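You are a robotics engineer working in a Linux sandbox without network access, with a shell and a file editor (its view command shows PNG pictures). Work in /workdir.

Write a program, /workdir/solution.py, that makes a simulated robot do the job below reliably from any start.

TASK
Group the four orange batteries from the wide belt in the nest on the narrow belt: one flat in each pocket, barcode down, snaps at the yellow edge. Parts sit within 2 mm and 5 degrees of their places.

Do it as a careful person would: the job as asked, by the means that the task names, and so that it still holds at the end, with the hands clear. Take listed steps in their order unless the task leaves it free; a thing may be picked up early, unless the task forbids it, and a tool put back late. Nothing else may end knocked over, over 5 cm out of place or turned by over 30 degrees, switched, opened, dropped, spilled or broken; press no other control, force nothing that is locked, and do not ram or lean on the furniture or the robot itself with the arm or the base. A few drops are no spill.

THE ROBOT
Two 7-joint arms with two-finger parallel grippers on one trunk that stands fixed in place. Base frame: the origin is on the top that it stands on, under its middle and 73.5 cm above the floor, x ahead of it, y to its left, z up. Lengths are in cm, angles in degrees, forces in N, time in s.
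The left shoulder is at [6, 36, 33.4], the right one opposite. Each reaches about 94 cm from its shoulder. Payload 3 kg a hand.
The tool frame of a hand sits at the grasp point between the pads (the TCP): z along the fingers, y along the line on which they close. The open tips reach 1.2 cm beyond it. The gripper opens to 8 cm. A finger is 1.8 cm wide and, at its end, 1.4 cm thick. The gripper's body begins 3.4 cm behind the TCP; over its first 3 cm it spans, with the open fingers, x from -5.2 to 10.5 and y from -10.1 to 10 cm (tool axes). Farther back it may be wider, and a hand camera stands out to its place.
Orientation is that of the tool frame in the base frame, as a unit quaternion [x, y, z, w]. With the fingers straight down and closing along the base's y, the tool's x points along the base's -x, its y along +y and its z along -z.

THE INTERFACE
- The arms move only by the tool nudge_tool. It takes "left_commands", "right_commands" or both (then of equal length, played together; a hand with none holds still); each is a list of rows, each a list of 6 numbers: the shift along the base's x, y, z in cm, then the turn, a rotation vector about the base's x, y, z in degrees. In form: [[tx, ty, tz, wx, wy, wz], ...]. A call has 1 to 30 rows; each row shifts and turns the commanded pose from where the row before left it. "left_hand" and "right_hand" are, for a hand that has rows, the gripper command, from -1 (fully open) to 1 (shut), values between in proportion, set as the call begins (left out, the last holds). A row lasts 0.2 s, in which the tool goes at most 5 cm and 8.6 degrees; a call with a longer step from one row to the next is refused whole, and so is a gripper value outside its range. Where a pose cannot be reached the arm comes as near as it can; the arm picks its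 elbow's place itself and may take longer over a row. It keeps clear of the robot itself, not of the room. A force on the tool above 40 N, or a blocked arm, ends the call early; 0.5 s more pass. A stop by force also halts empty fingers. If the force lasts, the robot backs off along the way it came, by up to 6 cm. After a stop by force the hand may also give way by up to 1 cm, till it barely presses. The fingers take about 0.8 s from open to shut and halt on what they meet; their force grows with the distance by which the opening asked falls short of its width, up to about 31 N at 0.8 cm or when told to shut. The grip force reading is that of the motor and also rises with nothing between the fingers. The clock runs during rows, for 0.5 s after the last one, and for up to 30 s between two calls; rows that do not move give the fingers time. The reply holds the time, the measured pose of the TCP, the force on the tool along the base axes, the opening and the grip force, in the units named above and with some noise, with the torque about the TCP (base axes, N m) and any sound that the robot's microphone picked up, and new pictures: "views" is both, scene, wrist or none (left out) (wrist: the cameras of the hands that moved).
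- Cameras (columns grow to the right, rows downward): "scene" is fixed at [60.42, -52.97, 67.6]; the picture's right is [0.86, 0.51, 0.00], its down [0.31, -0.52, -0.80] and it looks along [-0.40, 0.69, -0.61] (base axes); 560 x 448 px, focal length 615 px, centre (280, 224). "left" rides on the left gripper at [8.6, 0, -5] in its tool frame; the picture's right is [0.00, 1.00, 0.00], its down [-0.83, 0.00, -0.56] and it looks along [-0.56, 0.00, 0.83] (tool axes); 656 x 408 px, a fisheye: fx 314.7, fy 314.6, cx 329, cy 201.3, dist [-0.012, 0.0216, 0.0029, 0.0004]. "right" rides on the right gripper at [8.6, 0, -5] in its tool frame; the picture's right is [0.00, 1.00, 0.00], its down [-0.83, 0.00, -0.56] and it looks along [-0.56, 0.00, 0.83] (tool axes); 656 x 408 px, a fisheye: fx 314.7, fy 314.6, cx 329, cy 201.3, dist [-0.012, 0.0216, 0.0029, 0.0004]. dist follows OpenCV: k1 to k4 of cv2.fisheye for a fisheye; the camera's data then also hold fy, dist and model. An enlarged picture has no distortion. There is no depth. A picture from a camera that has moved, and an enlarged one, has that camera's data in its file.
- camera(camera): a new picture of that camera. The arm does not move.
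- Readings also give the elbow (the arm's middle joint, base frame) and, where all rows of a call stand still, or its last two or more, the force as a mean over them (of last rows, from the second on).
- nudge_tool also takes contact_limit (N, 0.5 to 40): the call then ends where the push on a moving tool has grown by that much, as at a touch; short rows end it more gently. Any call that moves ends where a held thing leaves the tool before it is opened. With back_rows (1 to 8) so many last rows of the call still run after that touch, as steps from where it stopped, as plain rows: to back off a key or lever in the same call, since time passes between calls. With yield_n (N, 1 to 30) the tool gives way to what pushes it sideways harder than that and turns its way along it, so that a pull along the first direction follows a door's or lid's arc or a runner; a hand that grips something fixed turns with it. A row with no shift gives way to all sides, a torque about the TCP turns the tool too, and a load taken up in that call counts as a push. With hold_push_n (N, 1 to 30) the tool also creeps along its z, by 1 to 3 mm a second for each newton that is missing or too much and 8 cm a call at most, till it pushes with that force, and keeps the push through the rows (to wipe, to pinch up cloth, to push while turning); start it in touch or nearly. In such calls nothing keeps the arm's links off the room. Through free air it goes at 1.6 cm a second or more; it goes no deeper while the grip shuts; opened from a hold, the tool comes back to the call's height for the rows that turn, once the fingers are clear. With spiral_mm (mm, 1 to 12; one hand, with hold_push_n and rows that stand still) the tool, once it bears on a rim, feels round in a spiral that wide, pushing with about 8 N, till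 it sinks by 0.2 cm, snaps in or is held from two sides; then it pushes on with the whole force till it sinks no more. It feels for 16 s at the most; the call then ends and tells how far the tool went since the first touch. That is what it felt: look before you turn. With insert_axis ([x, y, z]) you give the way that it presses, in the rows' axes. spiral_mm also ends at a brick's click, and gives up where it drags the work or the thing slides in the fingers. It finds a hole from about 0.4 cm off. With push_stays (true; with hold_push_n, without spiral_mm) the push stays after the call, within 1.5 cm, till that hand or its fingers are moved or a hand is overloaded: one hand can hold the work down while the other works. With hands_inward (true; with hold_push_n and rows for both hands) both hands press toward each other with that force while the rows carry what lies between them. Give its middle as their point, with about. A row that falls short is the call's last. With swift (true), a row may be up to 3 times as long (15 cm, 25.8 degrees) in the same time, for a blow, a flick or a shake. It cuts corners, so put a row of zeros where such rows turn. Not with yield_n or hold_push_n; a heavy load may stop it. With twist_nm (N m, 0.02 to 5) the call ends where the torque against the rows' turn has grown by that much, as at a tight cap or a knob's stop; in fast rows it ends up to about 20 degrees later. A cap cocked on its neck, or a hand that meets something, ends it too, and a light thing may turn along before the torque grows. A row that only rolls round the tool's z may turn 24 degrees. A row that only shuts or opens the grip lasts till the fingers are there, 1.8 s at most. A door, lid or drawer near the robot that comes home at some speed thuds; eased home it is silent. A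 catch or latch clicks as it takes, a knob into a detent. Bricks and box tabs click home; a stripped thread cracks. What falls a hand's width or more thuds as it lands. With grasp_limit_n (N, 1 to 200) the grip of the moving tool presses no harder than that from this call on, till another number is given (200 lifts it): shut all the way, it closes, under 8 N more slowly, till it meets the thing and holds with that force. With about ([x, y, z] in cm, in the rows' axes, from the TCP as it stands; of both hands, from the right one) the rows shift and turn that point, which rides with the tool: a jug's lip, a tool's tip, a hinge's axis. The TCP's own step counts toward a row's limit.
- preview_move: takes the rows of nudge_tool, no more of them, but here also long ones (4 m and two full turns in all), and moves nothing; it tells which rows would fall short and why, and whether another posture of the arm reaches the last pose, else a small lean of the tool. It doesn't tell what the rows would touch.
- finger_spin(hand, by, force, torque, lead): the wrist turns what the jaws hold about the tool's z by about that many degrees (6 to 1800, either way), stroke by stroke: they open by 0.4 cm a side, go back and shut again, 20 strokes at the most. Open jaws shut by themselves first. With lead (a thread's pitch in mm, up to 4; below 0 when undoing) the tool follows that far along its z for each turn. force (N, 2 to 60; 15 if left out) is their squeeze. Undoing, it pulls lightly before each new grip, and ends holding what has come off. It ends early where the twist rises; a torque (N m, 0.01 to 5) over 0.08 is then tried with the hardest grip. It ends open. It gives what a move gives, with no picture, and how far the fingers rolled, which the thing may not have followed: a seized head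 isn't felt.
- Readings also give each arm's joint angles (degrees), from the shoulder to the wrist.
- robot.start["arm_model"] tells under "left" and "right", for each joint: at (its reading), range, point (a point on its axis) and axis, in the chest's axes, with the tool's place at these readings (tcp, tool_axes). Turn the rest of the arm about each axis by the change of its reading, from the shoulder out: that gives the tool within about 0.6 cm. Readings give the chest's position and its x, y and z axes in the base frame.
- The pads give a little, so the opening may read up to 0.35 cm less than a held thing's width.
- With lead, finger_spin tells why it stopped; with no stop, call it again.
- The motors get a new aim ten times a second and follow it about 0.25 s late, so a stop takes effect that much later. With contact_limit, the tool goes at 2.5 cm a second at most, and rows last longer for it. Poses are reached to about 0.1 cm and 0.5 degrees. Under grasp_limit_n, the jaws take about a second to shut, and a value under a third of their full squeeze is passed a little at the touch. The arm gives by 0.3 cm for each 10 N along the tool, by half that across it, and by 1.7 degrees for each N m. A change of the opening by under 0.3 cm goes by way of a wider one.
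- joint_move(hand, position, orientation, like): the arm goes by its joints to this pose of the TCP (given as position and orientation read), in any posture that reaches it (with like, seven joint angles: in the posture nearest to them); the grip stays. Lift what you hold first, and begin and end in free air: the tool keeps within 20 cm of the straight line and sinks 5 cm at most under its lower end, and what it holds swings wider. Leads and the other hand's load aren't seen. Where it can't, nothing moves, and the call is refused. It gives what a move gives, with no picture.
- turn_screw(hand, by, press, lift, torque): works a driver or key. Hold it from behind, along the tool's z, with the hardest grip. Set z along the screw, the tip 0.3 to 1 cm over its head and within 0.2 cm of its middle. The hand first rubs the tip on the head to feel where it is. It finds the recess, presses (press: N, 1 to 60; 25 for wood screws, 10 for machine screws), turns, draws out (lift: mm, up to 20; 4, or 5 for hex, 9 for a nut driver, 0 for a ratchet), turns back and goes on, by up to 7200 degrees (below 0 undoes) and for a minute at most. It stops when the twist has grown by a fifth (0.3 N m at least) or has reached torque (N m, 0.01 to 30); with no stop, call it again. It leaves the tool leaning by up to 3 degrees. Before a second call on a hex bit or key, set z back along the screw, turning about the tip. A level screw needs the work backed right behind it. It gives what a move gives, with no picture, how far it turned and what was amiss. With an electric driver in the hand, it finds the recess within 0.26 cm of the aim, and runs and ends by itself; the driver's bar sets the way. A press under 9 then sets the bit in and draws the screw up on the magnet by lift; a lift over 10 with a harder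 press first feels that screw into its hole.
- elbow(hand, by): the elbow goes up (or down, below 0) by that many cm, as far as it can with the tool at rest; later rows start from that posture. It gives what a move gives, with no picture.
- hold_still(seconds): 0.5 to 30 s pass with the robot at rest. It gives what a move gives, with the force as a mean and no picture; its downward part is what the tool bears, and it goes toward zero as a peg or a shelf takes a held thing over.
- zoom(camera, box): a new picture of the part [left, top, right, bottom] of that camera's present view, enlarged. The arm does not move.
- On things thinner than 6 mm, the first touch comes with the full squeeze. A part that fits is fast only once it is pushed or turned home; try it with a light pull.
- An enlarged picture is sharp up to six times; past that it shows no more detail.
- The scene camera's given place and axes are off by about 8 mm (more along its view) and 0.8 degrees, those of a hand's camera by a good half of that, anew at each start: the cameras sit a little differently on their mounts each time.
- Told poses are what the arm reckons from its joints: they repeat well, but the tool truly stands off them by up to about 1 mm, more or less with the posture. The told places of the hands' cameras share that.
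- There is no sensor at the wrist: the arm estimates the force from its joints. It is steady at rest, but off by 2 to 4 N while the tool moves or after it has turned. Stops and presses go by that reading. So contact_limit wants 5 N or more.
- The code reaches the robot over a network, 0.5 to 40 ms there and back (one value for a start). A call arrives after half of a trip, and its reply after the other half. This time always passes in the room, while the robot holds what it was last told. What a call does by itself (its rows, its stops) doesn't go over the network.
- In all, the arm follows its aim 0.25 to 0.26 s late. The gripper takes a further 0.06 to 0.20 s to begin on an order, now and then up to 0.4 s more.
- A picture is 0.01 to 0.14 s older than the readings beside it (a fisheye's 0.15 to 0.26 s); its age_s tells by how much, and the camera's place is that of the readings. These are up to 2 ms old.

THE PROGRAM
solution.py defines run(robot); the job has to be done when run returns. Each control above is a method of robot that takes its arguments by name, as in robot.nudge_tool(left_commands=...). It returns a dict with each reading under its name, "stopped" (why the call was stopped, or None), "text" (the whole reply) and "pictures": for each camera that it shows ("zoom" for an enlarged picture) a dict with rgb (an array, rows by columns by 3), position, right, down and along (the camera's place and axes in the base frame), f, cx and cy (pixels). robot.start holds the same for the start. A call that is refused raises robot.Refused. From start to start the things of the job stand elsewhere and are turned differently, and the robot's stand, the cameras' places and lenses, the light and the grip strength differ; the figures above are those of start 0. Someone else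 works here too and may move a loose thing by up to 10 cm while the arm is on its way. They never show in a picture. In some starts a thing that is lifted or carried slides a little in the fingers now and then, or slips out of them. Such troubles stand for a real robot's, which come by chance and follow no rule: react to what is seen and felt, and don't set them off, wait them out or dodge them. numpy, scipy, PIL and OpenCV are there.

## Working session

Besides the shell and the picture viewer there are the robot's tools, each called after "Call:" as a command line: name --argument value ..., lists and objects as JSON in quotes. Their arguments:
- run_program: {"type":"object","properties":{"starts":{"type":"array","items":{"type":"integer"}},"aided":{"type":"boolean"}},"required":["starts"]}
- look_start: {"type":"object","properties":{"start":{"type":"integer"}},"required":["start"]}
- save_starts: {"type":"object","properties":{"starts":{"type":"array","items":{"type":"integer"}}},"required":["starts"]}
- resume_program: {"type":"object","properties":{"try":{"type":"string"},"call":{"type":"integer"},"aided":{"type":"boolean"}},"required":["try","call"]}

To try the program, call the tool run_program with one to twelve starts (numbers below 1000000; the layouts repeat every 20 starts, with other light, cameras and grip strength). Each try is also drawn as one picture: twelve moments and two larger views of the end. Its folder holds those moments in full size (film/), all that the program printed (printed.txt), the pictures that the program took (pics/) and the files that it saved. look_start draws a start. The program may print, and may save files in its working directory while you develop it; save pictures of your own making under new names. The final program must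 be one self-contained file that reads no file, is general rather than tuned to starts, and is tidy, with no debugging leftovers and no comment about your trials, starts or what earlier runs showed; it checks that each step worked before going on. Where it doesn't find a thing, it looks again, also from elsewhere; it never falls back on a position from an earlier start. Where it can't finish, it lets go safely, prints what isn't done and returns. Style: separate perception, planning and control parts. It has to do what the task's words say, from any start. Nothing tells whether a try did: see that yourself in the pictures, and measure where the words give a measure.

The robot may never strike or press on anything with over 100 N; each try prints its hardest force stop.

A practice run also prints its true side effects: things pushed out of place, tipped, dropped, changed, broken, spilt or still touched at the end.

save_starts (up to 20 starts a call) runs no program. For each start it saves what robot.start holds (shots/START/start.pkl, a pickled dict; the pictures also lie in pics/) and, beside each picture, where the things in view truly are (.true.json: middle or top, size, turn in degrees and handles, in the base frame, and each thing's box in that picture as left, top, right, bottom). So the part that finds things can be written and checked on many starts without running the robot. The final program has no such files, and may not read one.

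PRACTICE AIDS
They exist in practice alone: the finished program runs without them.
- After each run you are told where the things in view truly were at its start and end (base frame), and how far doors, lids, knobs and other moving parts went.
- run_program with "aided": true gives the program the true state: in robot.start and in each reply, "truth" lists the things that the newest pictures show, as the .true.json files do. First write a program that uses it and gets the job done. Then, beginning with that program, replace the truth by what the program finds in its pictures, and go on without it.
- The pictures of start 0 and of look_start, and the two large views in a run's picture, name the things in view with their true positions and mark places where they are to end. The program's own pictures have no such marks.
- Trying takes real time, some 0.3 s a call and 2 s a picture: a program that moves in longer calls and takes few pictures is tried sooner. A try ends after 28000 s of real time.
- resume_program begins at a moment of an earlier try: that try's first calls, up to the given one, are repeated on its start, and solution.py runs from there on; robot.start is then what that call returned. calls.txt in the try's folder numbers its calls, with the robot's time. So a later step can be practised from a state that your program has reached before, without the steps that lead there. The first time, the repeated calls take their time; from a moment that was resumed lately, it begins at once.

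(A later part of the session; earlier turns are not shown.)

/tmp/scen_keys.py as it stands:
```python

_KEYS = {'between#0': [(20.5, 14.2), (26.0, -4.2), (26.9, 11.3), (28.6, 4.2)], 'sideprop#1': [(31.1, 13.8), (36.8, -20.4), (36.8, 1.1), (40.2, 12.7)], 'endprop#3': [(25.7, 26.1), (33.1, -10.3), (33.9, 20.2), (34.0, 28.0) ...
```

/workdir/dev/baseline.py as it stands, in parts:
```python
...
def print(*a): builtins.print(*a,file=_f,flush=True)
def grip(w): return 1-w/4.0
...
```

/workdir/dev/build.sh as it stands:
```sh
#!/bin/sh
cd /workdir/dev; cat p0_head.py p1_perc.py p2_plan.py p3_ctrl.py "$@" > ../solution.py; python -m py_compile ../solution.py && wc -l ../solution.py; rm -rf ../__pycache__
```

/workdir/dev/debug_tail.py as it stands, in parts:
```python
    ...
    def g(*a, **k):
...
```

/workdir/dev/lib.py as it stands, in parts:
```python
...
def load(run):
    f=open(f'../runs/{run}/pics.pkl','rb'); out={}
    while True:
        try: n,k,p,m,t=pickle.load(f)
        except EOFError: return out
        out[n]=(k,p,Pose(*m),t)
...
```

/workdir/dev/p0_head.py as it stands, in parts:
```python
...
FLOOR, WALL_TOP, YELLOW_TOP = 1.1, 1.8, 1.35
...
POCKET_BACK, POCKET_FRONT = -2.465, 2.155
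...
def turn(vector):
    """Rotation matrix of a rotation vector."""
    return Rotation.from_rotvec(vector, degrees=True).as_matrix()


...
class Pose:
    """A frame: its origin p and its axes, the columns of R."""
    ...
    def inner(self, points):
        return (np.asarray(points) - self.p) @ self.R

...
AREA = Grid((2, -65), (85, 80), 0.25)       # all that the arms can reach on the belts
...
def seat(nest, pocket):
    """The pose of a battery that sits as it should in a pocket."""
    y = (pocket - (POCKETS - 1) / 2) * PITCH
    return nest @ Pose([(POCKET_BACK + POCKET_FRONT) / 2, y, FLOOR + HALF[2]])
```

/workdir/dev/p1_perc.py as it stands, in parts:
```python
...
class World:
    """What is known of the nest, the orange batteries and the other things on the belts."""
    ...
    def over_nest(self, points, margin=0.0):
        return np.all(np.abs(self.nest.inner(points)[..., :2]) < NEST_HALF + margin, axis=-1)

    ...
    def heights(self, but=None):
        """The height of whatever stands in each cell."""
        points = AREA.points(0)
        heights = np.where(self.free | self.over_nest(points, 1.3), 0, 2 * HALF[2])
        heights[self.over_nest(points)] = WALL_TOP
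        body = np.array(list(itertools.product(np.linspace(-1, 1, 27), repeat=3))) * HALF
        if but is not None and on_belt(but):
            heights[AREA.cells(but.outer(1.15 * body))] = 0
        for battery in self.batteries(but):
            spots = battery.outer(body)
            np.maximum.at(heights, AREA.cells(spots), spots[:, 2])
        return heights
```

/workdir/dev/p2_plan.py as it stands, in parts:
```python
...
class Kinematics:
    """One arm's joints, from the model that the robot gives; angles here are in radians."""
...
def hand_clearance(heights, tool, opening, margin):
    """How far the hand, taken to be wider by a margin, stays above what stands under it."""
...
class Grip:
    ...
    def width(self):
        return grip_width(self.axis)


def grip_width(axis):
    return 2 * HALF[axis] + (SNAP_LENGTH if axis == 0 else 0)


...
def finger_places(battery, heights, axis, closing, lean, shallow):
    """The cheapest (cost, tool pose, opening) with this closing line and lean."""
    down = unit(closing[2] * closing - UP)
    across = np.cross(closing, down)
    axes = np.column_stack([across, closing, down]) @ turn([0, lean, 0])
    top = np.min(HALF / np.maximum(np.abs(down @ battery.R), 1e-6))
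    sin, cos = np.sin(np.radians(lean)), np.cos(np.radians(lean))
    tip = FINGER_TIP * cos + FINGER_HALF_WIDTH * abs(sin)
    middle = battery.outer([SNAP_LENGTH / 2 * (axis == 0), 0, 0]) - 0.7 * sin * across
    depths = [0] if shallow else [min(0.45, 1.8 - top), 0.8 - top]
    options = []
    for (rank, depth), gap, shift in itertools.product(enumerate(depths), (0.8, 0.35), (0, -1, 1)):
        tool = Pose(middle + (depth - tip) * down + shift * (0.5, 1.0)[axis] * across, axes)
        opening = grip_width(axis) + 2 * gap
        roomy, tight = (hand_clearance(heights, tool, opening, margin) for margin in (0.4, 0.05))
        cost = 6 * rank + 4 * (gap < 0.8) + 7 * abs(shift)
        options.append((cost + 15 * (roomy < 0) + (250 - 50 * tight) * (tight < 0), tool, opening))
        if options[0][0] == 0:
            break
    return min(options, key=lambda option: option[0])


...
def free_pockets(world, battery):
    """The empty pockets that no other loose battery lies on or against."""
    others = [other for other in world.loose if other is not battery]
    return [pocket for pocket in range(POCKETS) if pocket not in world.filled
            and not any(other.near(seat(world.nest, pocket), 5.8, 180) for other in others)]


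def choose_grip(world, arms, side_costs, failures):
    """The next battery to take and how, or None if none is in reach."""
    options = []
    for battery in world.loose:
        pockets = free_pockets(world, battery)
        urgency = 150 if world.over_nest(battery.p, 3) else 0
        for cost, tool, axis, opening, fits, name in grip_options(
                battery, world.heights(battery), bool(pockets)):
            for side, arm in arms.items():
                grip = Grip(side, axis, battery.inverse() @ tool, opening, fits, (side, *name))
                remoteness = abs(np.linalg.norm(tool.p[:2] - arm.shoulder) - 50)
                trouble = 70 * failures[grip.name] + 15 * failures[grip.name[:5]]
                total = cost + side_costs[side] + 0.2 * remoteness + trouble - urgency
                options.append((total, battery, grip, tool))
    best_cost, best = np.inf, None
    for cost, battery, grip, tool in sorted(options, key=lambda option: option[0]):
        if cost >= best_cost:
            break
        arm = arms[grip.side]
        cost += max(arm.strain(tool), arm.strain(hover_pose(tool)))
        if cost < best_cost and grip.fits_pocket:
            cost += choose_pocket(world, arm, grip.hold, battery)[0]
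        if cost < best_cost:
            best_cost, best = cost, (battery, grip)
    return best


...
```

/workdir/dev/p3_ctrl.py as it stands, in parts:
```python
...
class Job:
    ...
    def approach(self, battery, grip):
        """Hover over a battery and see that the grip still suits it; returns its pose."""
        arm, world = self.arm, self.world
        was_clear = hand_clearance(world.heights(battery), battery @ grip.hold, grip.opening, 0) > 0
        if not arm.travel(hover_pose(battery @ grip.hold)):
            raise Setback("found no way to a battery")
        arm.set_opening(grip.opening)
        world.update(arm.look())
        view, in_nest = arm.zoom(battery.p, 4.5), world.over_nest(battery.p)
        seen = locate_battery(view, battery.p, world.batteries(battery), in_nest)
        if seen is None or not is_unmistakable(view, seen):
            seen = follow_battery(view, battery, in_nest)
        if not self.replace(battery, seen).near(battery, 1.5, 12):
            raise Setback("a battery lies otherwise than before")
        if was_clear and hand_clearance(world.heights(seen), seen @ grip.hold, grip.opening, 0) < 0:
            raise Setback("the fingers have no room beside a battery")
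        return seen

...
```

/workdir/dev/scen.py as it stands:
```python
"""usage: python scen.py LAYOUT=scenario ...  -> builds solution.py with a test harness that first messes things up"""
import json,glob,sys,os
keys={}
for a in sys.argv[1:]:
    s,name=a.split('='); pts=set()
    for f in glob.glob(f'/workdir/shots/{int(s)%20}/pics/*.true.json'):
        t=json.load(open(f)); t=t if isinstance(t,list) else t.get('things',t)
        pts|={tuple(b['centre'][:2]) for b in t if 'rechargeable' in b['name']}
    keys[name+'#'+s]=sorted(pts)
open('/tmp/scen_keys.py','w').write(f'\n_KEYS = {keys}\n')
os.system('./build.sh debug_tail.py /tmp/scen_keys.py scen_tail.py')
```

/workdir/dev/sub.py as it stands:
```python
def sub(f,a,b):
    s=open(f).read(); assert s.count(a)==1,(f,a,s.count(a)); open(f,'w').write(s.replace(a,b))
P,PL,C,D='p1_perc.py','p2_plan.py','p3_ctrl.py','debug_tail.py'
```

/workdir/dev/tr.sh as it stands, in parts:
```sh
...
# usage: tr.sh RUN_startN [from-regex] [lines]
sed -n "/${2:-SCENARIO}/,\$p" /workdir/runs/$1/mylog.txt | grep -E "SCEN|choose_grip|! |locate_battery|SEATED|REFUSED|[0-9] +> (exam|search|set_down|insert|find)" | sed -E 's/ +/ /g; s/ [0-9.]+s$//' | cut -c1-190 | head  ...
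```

View /tmp/m.png

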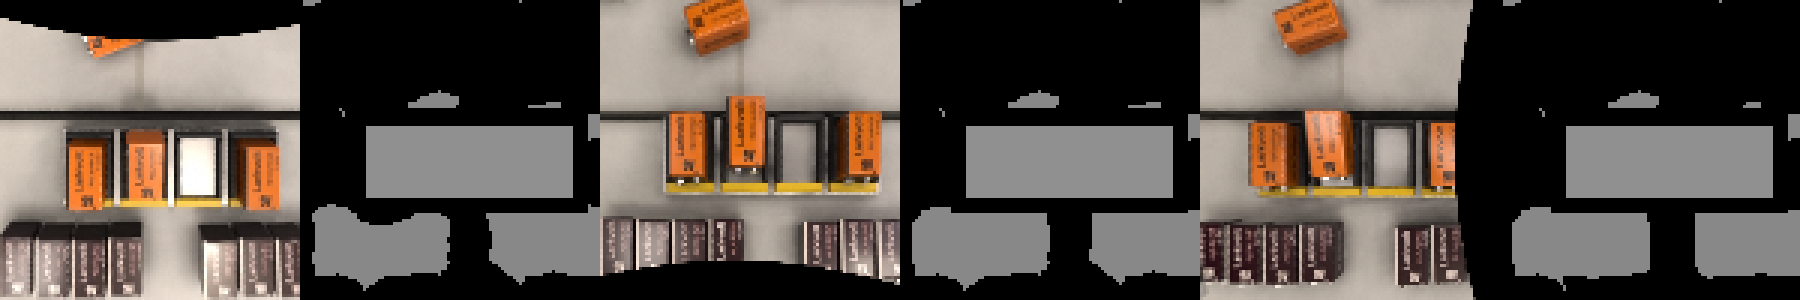

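```bash
cd /workdir/dev; cat > e8.py <<'EOF'
from sub import *
sub(P,'''        heights[self.over_nest(points)] = WALL_TOP
''','''        walls = np.where(self.nest.inner(points)[..., 0] > POCKET_FRONT, YELLOW_TOP, WALL_TOP)
        heights = np.where(self.over_nest(points), walls, heights)
''')
sub(PL,"depths = [0] if shallow else [min(0.45, 1.8 - top), 0.8 - top]","depths = [0] if shallow else [min(0.45, 1.8 - top), 0.8 - top, 0.55 - top]")
sub(PL,"options.append((cost + 15 * (roomy < 0) + (250 - 50 * tight) * (tight < 0), tool, opening))","cost += 15 * (roomy < 0.12) + (250 - 50 * tight + 20 * gap) * (tight < 0)\n        options.append((cost, tool, opening))")
sub(PL,'''        pockets = free_pockets(world, battery)
        urgency = 150 if world.over_nest(battery.p, 3) else 0
''','''        pockets, in_the_way = free_pockets(world, battery), world.over_nest(battery.p, 3.6)
        if not (pockets or in_the_way):
            continue
''')
sub(PL,"+ trouble - urgency","+ trouble - 150 * in_the_way")
sub(C,'''        was_clear = hand_clearance(world.heights(battery), battery @ grip.hold, grip.opening, 0) > 0
''','''        was_clear = grip.clearance(world, battery) > 0
''')
sub(C,"if was_clear and hand_clearance(world.heights(seen), seen @ grip.hold, grip.opening, 0) < 0:","if was_clear and grip.clearance(world, seen) < -0.1:")
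sub(PL,'''        return grip_width(self.axis)
''','''        return grip_width(self.axis)

    def clearance(self, world, battery):
        return hand_clearance(world.heights(battery), battery @ self.hold, self.opening, 0)
''')
EOF
python e8.py; cat > t_e.py <<'EOF'
from lib import *
st=pickle.load(open('../shots/3/start.pkl','rb')); arms={s:Kinematics(st,s) for s in('left','right')}
W=World(); W.nest=Pose([58.8,9.55,0]); W.filled={0,2,3}; W.free[:]=True; W.free[AREA.xy[...,0]>63.6]=False; W.free[(AREA.xy[...,0]>53)&(AREA.xy[...,0]<55)]=False
for nm,p,r in (('end',(-.8,0,.4),(0,11,0)),('end2',(-1.8,0,.55),(0,15,0)),('front',(.6,0,.18),(0,-5,0)),('side',(0,.4,.38),(18,0,0)),('side2',(0,.7,.45),(25,0,0)),('back',(0,0,.1),(0,0,180)),('upside',(0,0,0),(180,0,0)),('onside',(0,.3,.45),(90,0,0)),('across',(0,0,1.7),(0,0,90)),('ontop',(0,3,1.7),(0,0,10)),('lean',(0,1.3,1.),(40,0,0)),('behind',(-3.8,0,.2),(0,-37,0)),('upright',(0,0,1.4),(0,-90,0))):
    b=seat(W.nest,1)@Pose(p,turn(r)); W.loose=[b]; t=time.time(); c=choose_grip(W,arms,dict(left=0,right=0),Counter()); g=c[1]
    print(nm,g.name[3:],round(g.opening,1),g.hold.p,round(g.clearance(W,b),2),round(time.time()-t,1))
EOF
python t_e.py
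```

```text
end (0, 1, 0, False) 6.4 [0.15 0.   1.25] 0.33 0.6
end2 (1, 1, 33, True) 4.2 [-0.99  0.    1.29] 0.54 0.6
front (0, 1, 0, False) 6.4 [0.15 0.   1.5 ] 0.35 0.6
side (0, 1, 0, False) 6.4 [0.15 0.23 0.71] 0.18 0.5
side2 (0, 1, 0, False) 6.4 [0.15 0.32 0.68] 0.25 0.5
back (0, -1, 0, False) 6.4 [0.15 0.   1.25] 0.4 0.6
upside (0, 1, -22, False) 6.4 [ 0.15 -0.26 -1.5 ] 0.3 0.6
onside (0, -1, -17, False) 6.4 [0.15 0.96 0.2 ] 0.25 0.2
across (1, -1, 0, True) 4.2 [0.  0.  1.2] 1.85 0.1
ontop (1, 1, 0, True) 4.2 [0.  0.  1.2] 0.85 0.1
lean (0, 1, 0, False) 6.4 [0.15 0.48 0.57] 0.8 0.3
behind (1, 1, -17, True) 4.2 [0.69 0.   1.25] 0.45 0.4
upright (1, 1, -22, False) 4.2 [1.9  0.   0.26] 1.0 0.1
```

```bash
cd /workdir/dev; python scen.py 3=endprop 9=askew3 10=behind 11=behind2 12=ondark 13=onside 14=flipped 15=shove
```

```text
1649 ../solution.py
```

Call:
run_program --starts '[3,9,10,11,12,13,14,15]' --aided true

```text
start 3: the program ran to its end; ended at 330 s after 281 calls; force stops 0; side effects: none; picture: runs/015_start3/film.png
truly, at the start (base frame, cm): rechargeable battery middle [33.1, -10.3, 0.9], turned -120.0 degrees; rechargeable battery middle [34.0, 28.0, 0.9], turned -111.0 degrees; rechargeable battery middle [33.9, 20.2, 0.9], turned -58.0 degrees; rechargeable battery middle [25.7, 26.1, 0.9], turned 84.0 degrees; block battery middle [66.3, 0.4, 0.9], turned 90.0 degrees; block battery middle [66.3, 3.2, 0.9], turned 91.0 degrees; block battery middle [66.1, -2.4, 0.9], turned 90.0 degrees; block battery middle [66.2, 6.0, 0.9], turned 90.0 degrees; block battery middle [66.5, -9.6, 0.9], turned 90.0 degrees; grouping nest middle [58.8, 9.5, 0.9], turned 90.0 degrees; block battery middle [66.4, 13.2, 0.9], turned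 91.0 degrees; block battery middle [66.4, -12.4, 0.9], turned 90.0 degrees; block battery middle [66.2, 16.0, 0.9], turned 91.0 degrees; block battery middle [66.5, -15.2, 0.9], turned 90.0 degrees; block battery middle [66.3, 18.8, 0.9], turned 92.0 degrees; block battery middle [66.2, -18.0, 0.9], turned 89.0 degrees
truly, at the end (base frame, cm): rechargeable battery middle [58.8, 15.8, 2.0], turned 90.0 degrees; rechargeable battery middle [58.8, 7.3, 2.0], turned 90.0 degrees; rechargeable battery middle [58.8, 3.1, 2.0], turned 90.0 degrees; rechargeable battery middle [58.8, 11.6, 2.0], turned 90.0 degrees; block battery middle [44.5, 43.1, 0.9], turned 35.0 degrees; block battery middle [45.0, 50.4, 0.9], turned 72.0 degrees; block battery middle [66.3, 36.9, 0.9], turned 90.0 degrees; block battery middle [45.8, 55.3, 0.9], turned 80.0 degrees; block battery middle [66.2, 34.1, 0.9], turned 91.0 degrees; block battery middle [66.3, 31.3, 0.9], turned 91.0 degrees; block battery middle [42.7, 34.0, 0.9], turned 114.0 degrees; block battery middle [43.9, 31.5, 0.9], turned 115.0 degrees; block battery middle [66.4, 28.5, 0.9], turned 91.0 degrees; block battery middle [44.9, 28.9, 0.9], turned 113.0 degrees; block battery middle [41.5, 61.7, 0.9], turned 125.0 degrees; block battery middle [46.2, 26.4, 0.9], turned 114.0 degrees
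scenario endprop#3
Setback: no battery shows between the fingers.
Setback: TEST drop.
Setback: a battery slipped out of the fingers.
Setback: a battery slipped out of the fingers.
Setback: the fingers have no room beside a battery.
Done: all four batteries are seated in the nest.

start 9: the program ran to its end; ended at 224 s after 187 calls; force stops 0; side effects: none; picture: runs/015_start9/film.png
truly, at the start (base frame, cm): rechargeable battery middle [37.2, -31.2, 0.9], turned 88.0 degrees; rechargeable battery middle [34.4, 0.4, 0.9], turned 18.0 degrees; rechargeable battery middle [41.0, -8.4, 0.9], turned 101.0 degrees; rechargeable battery middle [36.7, 9.7, 0.9], turned -110.0 degrees; block battery middle [71.3, 21.9, 0.9], turned 90.0 degrees; block battery middle [71.2, 19.1, 0.9], turned 91.0 degrees; block battery middle [71.3, 16.3, 0.9], turned 91.0 degrees; block battery middle [71.0, 29.3, 0.9], turned 91.0 degrees; block battery middle [71.4, 13.5, 0.9], turned 91.0 degrees; block battery middle [71.1, 32.1, 0.9], turned 90.0 degrees; block battery middle [71.1, 34.9, 0.9], turned 92.0 degrees; block battery middle [71.2, 6.6, 0.9], turned 91.0 degrees; block battery middle [49.5, 28.1, 0.9], turned 35.0 degrees; block battery middle [48.9, 16.5, 0.9], turned 115.0 degrees; block battery middle [49.9, 13.9, 0.9], turned 113.0 degrees; block battery middle [51.2, 11.4, 0.9], turned 114.0 degrees
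truly, at the end (base frame, cm): rechargeable battery middle [63.8, -11.7, 2.0], turned 90.0 degrees; rechargeable battery middle [63.7, 1.0, 2.0], turned 90.0 degrees; rechargeable battery middle [63.8, -3.2, 2.0], turned 90.0 degrees; rechargeable battery middle [63.8, -7.4, 2.0], turned 90.0 degrees; block battery middle [50.8, 40.4, 0.9], turned 80.0 degrees; block battery middle [53.8, 54.3, 0.9], turned 95.0 degrees; block battery middle [48.2, 50.7, 0.9], turned 40.0 degrees; block battery middle [46.5, 46.7, 0.9], turned 125.0 degrees; block battery middle [44.7, -41.7, 0.9], turned 90.0 degrees; block battery middle [50.0, 35.4, 0.9], turned 72.0 degrees; block battery middle [44.8, -38.9, 0.9], turned 90.0 degrees; block battery middle [49.0, 58.1, 0.9], turned 55.0 degrees; block battery middle [70.7, 45.3, 0.9], turned 89.0 degrees; block battery middle [70.8, 48.1, 0.9], turned 88.0 degrees; block battery middle [44.8, -36.1, 0.9], turned 90.0 degrees; block battery middle [70.8, 50.9, 0.9], turned 88.0 degrees
scenario askew3#9
Setback: TEST drop.
Done: all four batteries are seated in the nest.

start 10: the program ran to its end; ended at 270 s after 241 calls; force stops 0; side effects: none; picture: runs/015_start10/film.png
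truly, at the start (base frame, cm): rechargeable battery middle [26.5, -13.7, 0.9], turned -131.0 degrees; rechargeable battery middle [30.1, 2.2, 0.9], turned 40.0 degrees; rechargeable battery middle [25.7, 9.9, 0.9], turned 120.0 degrees; rechargeable battery middle [21.6, -1.0, 0.9], turned 24.0 degrees; block battery middle [61.2, -28.0, 0.9], turned 89.0 degrees; block battery middle [61.5, -25.2, 0.9], turned 90.0 degrees; block battery middle [61.4, -22.4, 0.9], turned 90.0 degrees; block battery middle [37.0, -21.4, 0.9], turned 84.0 degrees; block battery middle [61.5, -19.6, 0.9], turned 90.0 degrees; block battery middle [37.3, -18.6, 0.9], turned 85.0 degrees; block battery middle [34.7, -28.3, 0.9], turned 90.0 degrees; block battery middle [34.8, -31.1, 0.9], turned 90.0 degrees; block battery middle [37.5, -15.8, 0.9], turned 84.0 degrees; block battery middle [34.8, -33.9, 0.9], turned 90.0 degrees; block battery middle [34.7, -36.7, 0.9], turned 90.0 degrees; block battery middle [37.9, -13.0, 0.9], turned 84.0 degrees
truly, at the end (base frame, cm): rechargeable battery middle [53.8, 5.8, 2.0], turned 90.0 degrees; rechargeable battery middle [53.8, 1.6, 2.0], turned 90.0 degrees; rechargeable battery middle [53.8, -6.9, 2.0], turned 90.0 degrees; rechargeable battery middle [53.8, -2.7, 2.0], turned 90.0 degrees; block battery middle [40.8, 45.3, 0.9], turned 80.0 degrees; block battery middle [40.0, 40.4, 0.9], turned 72.0 degrees; block battery middle [61.2, -28.0, 0.9], turned 89.0 degrees; block battery middle [61.3, 26.9, 0.9], turned 90.0 degrees; block battery middle [39.5, 33.1, 0.9], turned 35.0 degrees; block battery middle [61.5, -25.2, 0.9], turned 90.0 degrees; block battery middle [61.2, 24.1, 0.9], turned 91.0 degrees; block battery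 middle [34.7, -36.7, 0.9], turned 90.0 degrees; block battery middle [61.4, -22.4, 0.9], turned 90.0 degrees; block battery middle [34.8, -33.9, 0.9], turned 90.0 degrees; block battery middle [61.3, 21.3, 0.9], turned 91.0 degrees; block battery middle [34.8, -31.1, 0.9], turned 90.0 degrees
scenario behind#10
Setback: the fingers have no room beside a battery.
Setback: a battery is no longer where it was.
Setback: a battery slipped out of the fingers.
Setback: TEST drop.
Setback: a battery is not squarely between the fingers.
Setback: a battery lies otherwise than before.
Setback: a battery slipped out of the fingers.
Done: all four batteries are seated in the nest.

start 11: the program ran to its end; ended at 226 s after 204 calls; force stops 0; side effects: none; picture: runs/015_start11/film.png
truly, at the start (base frame, cm): rechargeable battery middle [38.4, -28.8, 0.9], turned -171.0 degrees; rechargeable battery middle [38.2, 9.3, 0.9], turned 86.0 degrees; rechargeable battery middle [40.3, 26.4, 0.9], turned -158.0 degrees; rechargeable battery middle [37.1, 16.9, 0.9], turned -132.0 degrees; block battery middle [50.0, 35.4, 0.9], turned 72.0 degrees; block battery middle [50.8, 40.3, 0.9], turned 80.0 degrees; block battery middle [71.0, 37.7, 0.9], turned 91.0 degrees; block battery middle [71.1, 34.9, 0.9], turned 92.0 degrees; block battery middle [71.1, 32.1, 0.9], turned 90.0 degrees; block battery middle [49.5, 28.1, 0.9], turned 35.0 degrees; block battery middle [71.0, 29.3, 0.9], turned 91.0 degrees; block battery middle [70.7, 45.3, 0.9], turned 89.0 degrees; block battery middle [70.8, 48.1, 0.9], turned 88.0 degrees; block battery middle [46.5, 46.7, 0.9], turned 125.0 degrees; block battery middle [71.3, 21.9, 0.9], turned 90.0 degrees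; block battery middle [48.2, 50.7, 0.9], turned 40.0 degrees
truly, at the end (base frame, cm): rechargeable battery middle [63.8, -3.3, 2.0], turned 90.0 degrees; rechargeable battery middle [63.8, 0.9, 2.0], turned 90.0 degrees; rechargeable battery middle [63.8, -11.8, 2.0], turned 89.0 degrees; rechargeable battery middle [63.8, -7.5, 2.0], turned 90.0 degrees; block battery middle [50.8, 40.3, 0.9], turned 80.0 degrees; block battery middle [53.8, 54.3, 0.9], turned 95.0 degrees; block battery middle [48.2, 50.7, 0.9], turned 40.0 degrees; block battery middle [46.5, 46.7, 0.9], turned 125.0 degrees; block battery middle [44.7, -41.7, 0.9], turned 90.0 degrees; block battery middle [50.0, 35.4, 0.9], turned 72.0 degrees; block battery middle [44.8, -38.9, 0.9], turned 90.0 degrees; block battery middle [49.0, 58.1, 0.9], turned 55.0 degrees; block battery middle [70.7, 45.3, 0.9], turned 89.0 degrees; block battery middle [70.8, 48.1, 0.9], turned 88.0 degrees; block battery middle [44.8, -36.1, 0.9], turned 90.0 degrees; block battery middle [70.8, 50.9, 0.9], turned 88.0 degrees
scenario behind2#11
Setback: TEST drop.
Setback: a battery is no longer where it was.
Done: all four batteries are seated in the nest.

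start 12: the program ran to its end; ended at 227 s after 197 calls; force stops 0; side effects: none; picture: runs/015_start12/film.png
truly, at the start (base frame, cm): rechargeable battery middle [21.9, -11.7, 0.9], turned 20.0 degrees; rechargeable battery middle [20.0, 0.0, 0.9], turned -89.0 degrees; rechargeable battery middle [25.6, 12.2, 0.9], turned 25.0 degrees; rechargeable battery middle [21.1, 22.3, 0.9], turned -91.0 degrees; block battery middle [56.1, -7.4, 0.9], turned 90.0 degrees; block battery middle [56.3, -4.6, 0.9], turned 90.0 degrees; block battery middle [56.3, -1.8, 0.9], turned 91.0 degrees; block battery middle [56.2, 1.0, 0.9], turned 90.0 degrees; block battery middle [56.5, -14.6, 0.9], turned 90.0 degrees; block battery middle [56.4, -17.4, 0.9], turned 90.0 degrees; block battery middle [56.5, -20.2, 0.9], turned 90.0 degrees; block battery middle [56.4, 8.2, 0.9], turned 91.0 degrees; block battery middle [56.2, -23.0, 0.9], turned 89.0 degrees; grouping nest middle [48.8, 4.5, 0.9], turned 90.0 degrees; block battery middle [56.2, 11.0, 0.9], turned 91.0 degrees; block battery middle [56.3, 13.8, 0.9], turned 92.0 degrees
truly, at the end (base frame, cm): rechargeable battery middle [48.8, 6.6, 2.0], turned 90.0 degrees; rechargeable battery middle [48.8, 10.9, 2.0], turned 90.0 degrees; rechargeable battery middle [48.8, 2.4, 2.0], turned 90.0 degrees; rechargeable battery middle [48.8, -1.8, 2.0], turned 90.0 degrees; block battery middle [56.1, 42.1, 0.9], turned 90.0 degrees; block battery middle [56.0, 39.3, 0.9], turned 91.0 degrees; block battery middle [55.8, 58.1, 0.9], turned 88.0 degrees; block battery middle [56.3, 31.9, 0.9], turned 90.0 degrees; block battery middle [55.8, 60.9, 0.9], turned 88.0 degrees; block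 battery middle [56.2, 29.1, 0.9], turned 91.0 degrees; block battery middle [56.0, 63.7, 0.9], turned 89.0 degrees; block battery middle [56.3, 26.3, 0.9], turned 91.0 degrees; block battery middle [35.8, 50.3, 0.9], turned 80.0 degrees; block battery middle [35.0, 45.4, 0.9], turned 72.0 degrees; block battery middle [56.4, 23.5, 0.9], turned 91.0 degrees; block battery middle [34.5, 38.1, 0.9], turned 35.0 degrees
scenario ondark#12
Setback: TEST drop.
Setback: a battery is no longer where it was.
Done: all four batteries are seated in the nest.

start 13: the program ran to its end; ended at 238 s after 208 calls; force stops 0; side effects: none; picture: runs/015_start13/film.png
truly, at the start (base frame, cm): rechargeable battery middle [21.5, -12.8, 0.9], turned 113.0 degrees; rechargeable battery middle [14.3, 20.8, 0.9], turned 83.0 degrees; rechargeable battery middle [21.2, -1.3, 0.9], turned 175.0 degrees; rechargeable battery middle [20.6, 29.1, 0.9], turned 32.0 degrees; block battery middle [56.1, -2.4, 0.9], turned 90.0 degrees; block battery middle [56.3, 0.4, 0.9], turned 90.0 degrees; block battery middle [56.3, 3.2, 0.9], turned 91.0 degrees; block battery middle [56.2, 6.0, 0.9], turned 90.0 degrees; block battery middle [56.5, -9.6, 0.9], turned 90.0 degrees; block battery middle [56.4, -12.4, 0.9], turned 90.0 degrees; grouping nest middle [48.8, 9.5, 0.9], turned 90.0 degrees; block battery middle [56.5, -15.2, 0.9], turned 90.0 degrees; block battery middle [56.4, 13.2, 0.9], turned 91.0 degrees; block battery middle [56.2, -18.0, 0.9], turned 89.0 degrees; block battery middle [56.2, 16.0, 0.9], turned 91.0 degrees; block battery middle [56.3, 18.8, 0.9], turned 92.0 degrees
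truly, at the end (base frame, cm): rechargeable battery middle [48.8, 11.5, 2.0], turned 90.0 degrees; rechargeable battery middle [48.8, 7.3, 2.0], turned 90.0 degrees; rechargeable battery middle [48.9, 15.8, 2.0], turned 90.0 degrees; rechargeable battery middle [48.8, 3.1, 2.0], turned 90.0 degrees; block battery middle [56.1, 47.1, 0.9], turned 90.0 degrees; block battery middle [56.0, 44.3, 0.9], turned 91.0 degrees; block battery middle [56.0, 49.9, 0.9], turned 92.0 degrees; block battery middle [56.0, 52.7, 0.9], turned 91.0 degrees; block battery middle [56.3, 36.9, 0.9], turned 90.0 degrees; block battery middle [56.2, 34.1, 0.9], turned 91.0 degrees; block battery middle [55.7, 60.3, 0.9], turned 89.0 degrees; block battery middle [56.3, 31.3, 0.9], turned 91.0 degrees; block battery middle [55.8, 63.1, 0.9], turned 88.0 degrees; block battery middle [56.4, 28.5, 0.9], turned 91.0 degrees; block battery middle [55.8, 65.9, 0.9], turned 88.0 degrees; block battery middle [35.0, 50.4, 0.9], turned 72.0 degrees
scenario onside#13
Done: all four batteries are seated in the nest.

start 14: the program ran to its end; ended at 133 s after 89 calls; force stops 0; side effects: none; picture: runs/015_start14/film.png
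truly, at the start (base frame, cm): rechargeable battery middle [40.4, -11.0, 0.9], turned -22.0 degrees; rechargeable battery middle [28.8, -21.1, 0.9], turned -146.0 degrees; rechargeable battery middle [25.8, 16.4, 0.9], turned 127.0 degrees; rechargeable battery middle [31.1, -5.5, 0.9], turned 46.0 degrees; block battery middle [46.2, 11.4, 0.9], turned 114.0 degrees; block battery middle [44.9, 13.9, 0.9], turned 113.0 degrees; block battery middle [66.4, 13.5, 0.9], turned 91.0 degrees; block battery middle [43.9, 16.5, 0.9], turned 115.0 degrees; block battery middle [66.2, 6.6, 0.9], turned 91.0 degrees; block battery middle [66.3, 16.3, 0.9], turned 91.0 degrees; block battery middle [66.2, 19.1, 0.9], turned 91.0 degrees; block battery middle [66.3, 3.8, 0.9], turned 92.0 degrees; block battery middle [42.7, 19.0, 0.9], turned 114.0 degrees; block battery middle [42.1, 4.8, 0.9], turned 93.0 degrees; block battery middle [66.2, 1.0, 0.9], turned 91.0 degrees; block battery middle [66.3, 21.9, 0.9], turned 90.0 degrees
truly, at the end (base frame, cm): rechargeable battery middle [40.4, -11.0, 0.9], turned -22.0 degrees; rechargeable battery middle [28.8, -21.1, 0.9], turned -146.0 degrees; rechargeable battery middle [25.8, 16.4, 0.9], turned 127.0 degrees; rechargeable battery middle [32.8, 3.7, 1.3], turned 35.0 degrees; block battery middle [65.7, 45.3, 0.9], turned 89.0 degrees; block battery middle [65.8, 48.1, 0.9], turned 88.0 degrees; block battery middle [65.8, 50.9, 0.9], turned 88.0 degrees; block battery middle [48.8, 54.3, 0.9], turned 95.0 degrees; block battery middle [45.8, 40.3, 0.9], turned 80.0 degrees; block battery middle [66.0, 53.7, 0.9], turned 89.0 degrees; block battery middle [66.0, 37.7, 0.9], turned 91.0 degrees; block battery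 middle [43.2, 50.7, 0.9], turned 40.0 degrees; block battery middle [41.5, 46.7, 0.9], turned 125.0 degrees; block battery middle [66.1, 34.9, 0.9], turned 92.0 degrees; block battery middle [45.0, 35.4, 0.9], turned 72.0 degrees; block battery middle [66.2, -33.0, 0.9], turned 89.0 degrees
scenario flipped#14
Setback: a battery is no longer where it was.
Traceback (most recent call last):
  File "solution.py", line 1591, in run
    try: _run(_Robot(robot))
         ~~~~^^^^^^^^^^^^^^^
  File "solution.py", line 1510, in run
    obstacle = job.work()
  File "solution.py", line 1491, in work
    elif not self.take_next():
             ~~~~~~~~~~~~~~^^
  File "solution.py", line 1635, in _messy_next
    _, b, grip, goal = best; self.switch_to(grip.side); self.pick(self.approach(b, grip), grip); self.carry(goal); self.lower_and_let_go()
    ^^^^^^^^^^^^^^^^
TypeError: cannot unpack non-iterable NoneType object

start 15: the program ran to its end; ended at 407 s after 364 calls; force stops 0; side effects: none; picture: runs/015_start15/film.png
truly, at the start (base frame, cm): rechargeable battery middle [37.2, -17.1, 0.9], turned 87.0 degrees; rechargeable battery middle [41.6, 8.5, 0.9], turned -179.0 degrees; rechargeable battery middle [37.4, 40.1, 0.9], turned 29.0 degrees; rechargeable battery middle [40.4, 25.5, 0.9], turned -41.0 degrees; block battery middle [49.5, 43.1, 0.9], turned 35.0 degrees; block battery middle [47.7, 34.0, 0.9], turned 114.0 degrees; block battery middle [48.9, 31.5, 0.9], turned 115.0 degrees; block battery middle [49.9, 28.8, 0.9], turned 113.0 degrees; block battery middle [51.2, 26.4, 0.9], turned 114.0 degrees; block battery middle [50.0, 50.4, 0.9], turned 72.0 degrees; block battery middle [71.3, 36.9, 0.9], turned 90.0 degrees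; block battery middle [71.2, 34.1, 0.9], turned 91.0 degrees; block battery middle [47.0, -11.4, 0.9], turned 84.0 degrees; block battery middle [47.3, -8.6, 0.9], turned 85.0 degrees; block battery middle [71.0, 44.3, 0.9], turned 91.0 degrees; block battery middle [71.3, 31.3, 0.9], turned 91.0 degrees
truly, at the end (base frame, cm): rechargeable battery middle [63.7, 9.1, 2.0], turned 89.0 degrees; rechargeable battery middle [63.8, 13.3, 2.0], turned 89.0 degrees; rechargeable battery middle [63.6, 0.7, 2.0], turned 89.0 degrees; rechargeable battery middle [63.6, 4.9, 2.0], turned 89.0 degrees; block battery middle [49.5, 43.1, 0.9], turned 35.0 degrees; block battery middle [50.0, 50.4, 0.9], turned 72.0 degrees; block battery middle [50.8, 55.3, 0.9], turned 80.0 degrees; block battery middle [47.7, 34.0, 0.9], turned 114.0 degrees; block battery middle [71.0, 44.3, 0.9], turned 91.0 degrees; block battery middle [71.1, 47.1, 0.9], turned 90.0 degrees; block battery middle [48.9, 31.5, 0.9], turned 115.0 degrees; block battery middle [71.3, 36.9, 0.9], turned 90.0 degrees; block battery middle [49.9, 28.8, 0.9], turned 113.0 degrees; block battery middle [71.2, 34.1, 0.9], turned 91.0 degrees; block battery middle [51.2, 26.4, 0.9], turned 114.0 degrees; block battery middle [71.3, 31.3, 0.9], turned 91.0 degrees
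scenario shove#15
Setback: a battery slipped out of the fingers.
Setback: the nest is no longer where it was.
Setback: a battery slipped out of the fingers.
Setback: a battery is no longer where it was.
Setback: a battery does not sit properly in its pocket.
Setback: a battery does not sit properly in its pocket.
Done: all four batteries are seated in the nest.
```

```bash
cd /workdir/dev; f() { grep -B${3:-6} -A${4:-0} -m${5:-1} -E "$2" ../runs/015_start$1/mylog.txt | sed -E 's/ +/ /g; s/ [0-9.]+s$//' | cut -c1-200; echo; }; f 3 "no battery shows" 5 12; f 3 "no room" 6; f 10 "no room" 5 3; f 10 "not squarely" 9 9; f 15 "SEATED False" 9 7 2
```

```text
 104 141.6 follow_battery [<[25.56 26.13 0.85] yaw -6.4 z[-0. 0. 1.]>] -> <[25.58 26.1 0.85] yaw -6.4 z[0. 0. 1.]>
 105 143.8 nudge r 6 [ 0.06 0.01 -2.51 0.22 -0.13 -0.06] at [25.64, 26.14, 2.01] miss [ 0.06 0.04 -0.04] w 4.24 F [1.8, -0.3, -0.9] 
 106 143.8 follow_battery [<[25.58 26.1 0.85] yaw -6.4 z[0. 0. 1.]>] -> <[25.59 26.11 0.85] yaw -6.3 z[ 0. -0. 1.]>
 107 145.4 nudge r 1 [0 0 0 0 0 0] at [25.63, 26.13, 2.01] miss [-0.01 -0.01 0. ] w 2.55 F [1.6, 0.1, -0.9] 
 108 146.8 nudge r 4 [-0. -0.03 3.2 0. 0. 0. ] at [25.62, 26.11, 5.21] miss [-0.01 0.01 -0. ] w 2.55 F [0.4, 0.1, -1.4] 
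 109 146.8 ! pick Setback('no battery shows between the fingers')
 109 146.8 > recover []
 110 148.1 nudge r 3 [0 0 0 0 0 0] at [25.62, 26.12, 5.18] miss [ 0. 0.01 -0.03] w 0.0 F [0.4, 0.0, -1.3] stopped in row 1 (right hand): the held thing left the tool; the commanded pose is now the
 111 149.7 nudge r 5 [-0. -0.02 5.82 0. 0. 0. ] at [25.6, 26.08, 11.0] miss [-0.02 -0.02 0. ] w 0.0 F [0.7, 0.7, -2.1] 
 111 149.7 > look_around []
 113 151.0 nudge r 3 [ 1.55 -0.17 6.42 -2.11 -15. -0.06] at [27.18, 25.87, 17.51] miss [ 0.03 -0.04 0.09] w 0.0 F [0.5, 0.7, -1.6] 
 114 151.0 orange_spots [] -> [[25.64 26.33 1.3 ]]
 115 151.0 locate_battery [[25.64 26.33 1.3 ]] -> <[25.68 26.15 0.85] yaw -7.1 z[-0. 0. 1.]>
 115 151.0 orange_spots [] -> []
 115 151.0 choose_grip [] -> [<[34.23 27.95 0.85] yaw 159.0 z[-0. 0. 1.]>, Grip(['right', 9.0, 7.0, 1.0, 1.0, 0.0, 1.0] open 4.2 at [-0. 0. 1.2])]
 115 151.0 > approach [<[34.23 27.95 0.85] yaw 159.0 z[-0. 0. 1.]>, Grip(['right', 9.0, 7.0, 1.0, 1.0, 0.0, 1.0] open 4.2 at [-0. 0. 1.2])]
 117 154.5 nudge r 5 [ 7.05 2.08 -5.96 3.38 14.41 -14.69] at [34.19, 28.02, 11.56] miss [-0.04 0.07 0.01] w 0.0 F [0.1, 0.8, -0.8] 
 117 154.5 travel [<[34.23 27.95 11.55] yaw -21.0 z[-0. 0. -1.]>] -> True

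 203 243.0 choose_grip [] -> [<[52.9 7.78 0.85] yaw -9.6 z[-0. 0. 1.]>, Grip(['right', 13.0, 2.0, 1.0, 1.0, 0.0, 1.0] open 4.2 at [-0. 0. 1.2])]
 203 243.0 > approach [<[52.9 7.78 0.85] yaw -9.6 z[-0. 0. 1.]>, Grip(['right', 13.0, 2.0, 1.0, 1.0, 0.0, 1.0] open 4.2 at [-0. 0. 1.2])]
 206 250.9 nudge r 1 [-0.02 -0.03 -2.48 0.01 0.11 -0.09] at [52.86, 7.79, 11.59] miss [-0.04 0.01 0.04] w 0.0 F [0.2, -0.9, 1.6] 
 206 250.9 travel [<[52.9 7.78 11.55] yaw 170.4 z[ 0. 0. -1.]>] -> True
 207 252.0 nudge r 1 [0 0 0 0 0 0] at [52.86, 7.79, 11.55] miss [ 0. 0. -0.04] w 4.26 F [0.0, -1.3, 1.0] 
 209 252.0 locate_battery [[52.9 7.78 0.85]] -> <[52.9 7.81 0.85] yaw -9.5 z[0. 0. 1.]>
 209 252.0 ! approach Setback('the fingers have no room beside a battery')

 61 90.8 nudge l 4 [ 0. -0. 1.87 0. 0. 0. ] at [57.19, 5.76, 13.99] miss [-0. -0.03 -0.01] w 2.96 F [0.0, 0.5, -1.5] 
 64 94.2 nudge l 1 [ 0. 0.03 -2.5 -0.16 0.2 -0.13] at [29.98, 2.25, 11.57] miss [-0.03 -0. 0.02] w 2.96 F [-1.7, -0.8, -3.3] 
 64 94.2 travel [<[30.01 2.25 11.55] yaw 130.3 z[ 0. 0. -1.]>] -> True
 65 95.1 nudge l 1 [0 0 0 0 0 0] at [29.98, 2.25, 11.57] miss [0. 0. 0.] w 4.17 F [-1.7, -0.8, -2.8] 
 67 95.1 locate_battery [[30.01 2.25 0.85]] -> <[30. 2.33 0.85] yaw -49.7 z[0. 0. 1.]>
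 67 95.1 ! approach Setback('the fingers have no room beside a battery')
 67 95.1 > recover []
 67 95.1 choose_grip [] -> [<[21.53 -0.93 0.85] yaw -66.4 z[0. 0. 1.]>, Grip(['left', 5.0, -0.0, 1.0, 1.0, 0.0, 1.0] open 4.2 at [ 0. -0. 1.2])]
 67 95.1 > approach [<[21.53 -0.93 0.85] yaw -66.4 z[0. 0. 1.]>, Grip(['left', 5.0, -0.0, 1.0, 1.0, 0.0, 1.0] open 4.2 at [ 0. -0. 1.2])]

 131 164.7 nudge r 4 [ 0.12 0.16 -4.61 -0.79 -24.71 0.71] at [48.34, -6.7, 12.82] miss [-0.03 -0.09 -0.03] w 0.0 F [-1.6, -1.3, 0.8] 
 131 164.7 travel [<[48.37 -6.61 12.85] yaw -179.5 z[-0.17 -0.01 -0.98]>] -> True
 132 165.8 nudge r 1 [0 0 0 0 0 0] at [48.34, -6.67, 12.82] miss [0. 0.03 0. ] w 4.23 F [0.5, 1.2, -0.4] 
 134 165.8 locate_battery [[49.62 -6.72 2.11]] -> <[49.6 -6.73 2.04] yaw 0.6 z[0.53 0.01 0.85]>
 134 165.8 > pick [<[49.6 -6.73 2.04] yaw 0.6 z[0.53 0.01 0.85]>, Grip(['right', 12.0, -2.0, 1.0, 1.0, -10.0, 1.0] open 4.2 at [ 0.67 -0. 1.17])]
 136 168.5 nudge r 3 [ 1.2 -0.09 -6.94 0.97 2.35 0.59] at [49.56, -6.76, 5.91] miss [0.02 0. 0.03] w 4.23 F [-2.1, -0.4, 0.5] 
 137 168.5 follow_battery [<[49.6 -6.73 2.04] yaw 0.6 z[0.53 0.01 0.85]>] -> <[49.62 -6.71 2.02] yaw 0.6 z[0.54 0. 0.84]>
 138 170.7 nudge r 6 [-0.01 0.04 -2.55 -0.41 -0.55 -0.08] at [49.56, -6.74, 3.29] miss [ 0.01 -0.02 -0.07] w 4.23 F [1.6, 1.2, -0.9] 
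 139 170.7 follow_battery [<[49.62 -6.71 2.02] yaw 0.6 z[0.54 0. 0.84]>] -> <[50.12 -6.69 2.09] yaw -0.6 z[0.38 0.04 0.92]>
 139 170.7 ! pick Setback('a battery is not squarely between the fingers')
 139 170.7 > recover []
 140 172.7 nudge r 5 [ 0. -0. 7.71 0. 0. 0. ] at [49.55, -6.71, 11.0] miss [-0.01 0.03 0. ] w 4.23 F [0.6, 0.8, -1.0] 
 140 172.7 choose_grip [] -> [<[50.12 -6.69 2.09] yaw -0.6 z[0.38 0.04 0.92]>, Grip(['right', 13.0, -2.0, 1.0, 1.0, 0.0, 1.0] open 4.2 at [0.46 0. 1.11])]
 140 172.7 > approach [<[50.12 -6.69 2.09] yaw -0.6 z[0.38 0.04 0.92]>, Grip(['right', 13.0, -2.0, 1.0, 1.0, 0.0, 1.0] open 4.2 at [0.46 0. 1.11])]
 142 175.0 nudge r 2 [ 0.57 -0.43 1.78 2.26 7.94 -0.34] at [50.11, -7.12, 12.82] miss [-0.01 0.02 0.04] w 4.23 F [1.2, 1.1, -0.6] 
 142 175.0 travel [<[50.12 -7.14 12.78] yaw -179.6 z[ 0. 0.04 -1. ]>] -> True
 143 175.7 nudge r 1 [0 0 0 0 0 0] at [50.12, -7.13, 12.82] miss [ 0.01 -0.01 0. ] w 4.23 F [0.8, 1.4, -1.1] 
 145 175.7 locate_battery [[50.12 -6.69 2.09]] -> <[49.63 -6.76 2.06] yaw 0.6 z[ 0.57 -0.01 0.82]>
 145 175.7 ! approach Setback('a battery lies otherwise than before')

 236 275.2 track_nest [<[63.64 6.81 0. ] yaw -0.9 z[0. 0. 1.]>] -> <[63.66 6.78 0. ] yaw -0.9 z[0. 0. 1.]>
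 237 278.7 nudge r 11 [ 0.05 -0.07 -1.5 0.15 -0.11 -0.03] at [63.45, 0.52, 3.5] miss [ 0.08 -0.02 0.47] w 2.48 F [-1.4, -0.4, -0.1] stopped in row 11 (right hand): the force on the tool changed by as 
 238 278.7 HELD 3.3 hold [0.05 0.03 1.5 ] -0.2 err [-0. 0.01 0.05] [-0.12 -0.02 0.07] 0.85
 239 280.4 nudge r 1 [0 0 0 0 0 0] at [63.36, 0.5, 3.51] miss [-0.09 -0.02 0.01] w 2.89 F [-0.8, -0.7, -0.9] 
 240 281.9 nudge r 5 [-0. -0.02 7.49 0. 0. 0. ] at [63.39, 0.4, 10.95] miss [ 0.03 -0.08 -0.05] w 2.89 F [0.1, -1.4, -0.9] 
 240 281.9 > inspect [0]
 242 283.4 nudge r 5 [ -3.5 0.14 1.25 -0.93 -30.34 -0.12] at [59.9, 0.62, 12.26] miss [0.01 0.08 0.06] w 2.89 F [-0.2, -0.5, -1.3] 
 242 283.4 travel [<[59.89 0.54 12.2 ] yaw -0.9 z[ 0.5 0. -0.87]>] -> True
 243 283.4 track_nest [<[63.66 6.78 0. ] yaw -0.9 z[0. 0. 1.]>] -> <[62.99 6.86 0. ] yaw -0.4 z[0. 0. 1.]>
 243 283.4 SEATED False 0 [-0.38 -0.01 0.24] [ 0.31 -0.35 -0.53] 0.55 0.1
 243 283.4 ! insert Setback('a battery does not sit properly in its pocket')
 243 283.4 > recover []
 243 283.4 > look_around []
 245 285.2 nudge r 3 [ 1.56 -0.03 5.16 0.47 15.01 -0.02] at [61.43, 0.55, 17.39] miss [-0.03 -0.04 -0.03] w 2.89 F [-0.9, -0.7, -0.7] 
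 246 285.2 orange_spots [] -> [[63.12 0.75 1.3 ]]
 247 285.2 locate_battery [[63.12 0.75 1.3 ]] -> <[63.54 0.54 2.28] yaw -0.9 z[0.04 0. 1. ]>
 247 285.2 orange_spots [] -> []
--
 290 331.6 nudge r 11 [ 0.05 -0.07 -1.59 0.24 0.01 -0.31] at [63.48, 0.56, 3.19] miss [ 0.02 -0.07 0.54] w 2.51 F [-0.5, -0.2, 0.5] stopped in row 11 (right hand): the force on the tool changed by as 
 291 331.6 HELD 3.3 hold [0.03 0.02 1.2 ] 0.8 err [-0.07 -0.06 0.04] [-0.33 0.19 0.01] 0.81
 292 333.3 nudge r 1 [0 0 0 0 0 0] at [63.37, 0.57, 3.19] miss [-0.11 0.01 0. ] w 2.92 F [0.0, -0.2, 0.1] 
 293 334.8 nudge r 5 [0. 0. 7.81 0. 0. 0. ] at [63.33, 0.56, 10.94] miss [-0.04 -0.01 -0.06] w 2.92 F [0.4, -0.7, -0.6] 
 293 334.8 > inspect [0]
 294 336.1 nudge r 4 [0. 0. 3.06 0. 0. 0. ] at [63.42, 0.56, 14.11] miss [ 0.09 -0. 0.11] w 2.92 F [0.1, 0.1, 0.0] 
 297 340.6 nudge r 1 [-0.01 -0.03 -1.8 0.04 -0.12 -0.01] at [60.03, 1.23, 12.22] miss [-0.02 0.03 0.02] w 2.92 F [2.8, -4.8, 5.4] 
 297 340.6 travel [<[60.05 1.2 12.2 ] yaw -10.0 z[ 0.5 0. -0.87]>] -> True
 298 340.6 track_nest [<[63.77 6.89 0. ] yaw -0.9 z[0. 0. 1.]>] -> <[63. 6.9 0. ] yaw -0.4 z[0. 0. 1.]>
 298 340.6 SEATED False 0 [-0.42 -0.04 0.22] [ 0.38 -0.36 -0.45] 0.55 0.1
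 298 340.6 ! insert Setback('a battery does not sit properly in its pocket')
 298 340.6 > recover []
 298 340.6 > look_around []
 300 342.4 nudge r 3 [ 1.54 -0.27 5.2 2.53 14.67 0. ] at [61.57, 0.88, 17.44] miss [ 0. -0.08 0.02] w 2.92 F [3.3, -5.2, 4.9] 
 301 342.4 orange_spots [] -> [[63.12 0.75 1.3 ]]
 302 342.4 locate_battery [[63.12 0.75 1.3 ]] -> <[63.5 0.53 2.26] yaw -0.9 z[0.04 0.01 1. ]>
 302 342.4 orange_spots [] -> []
```

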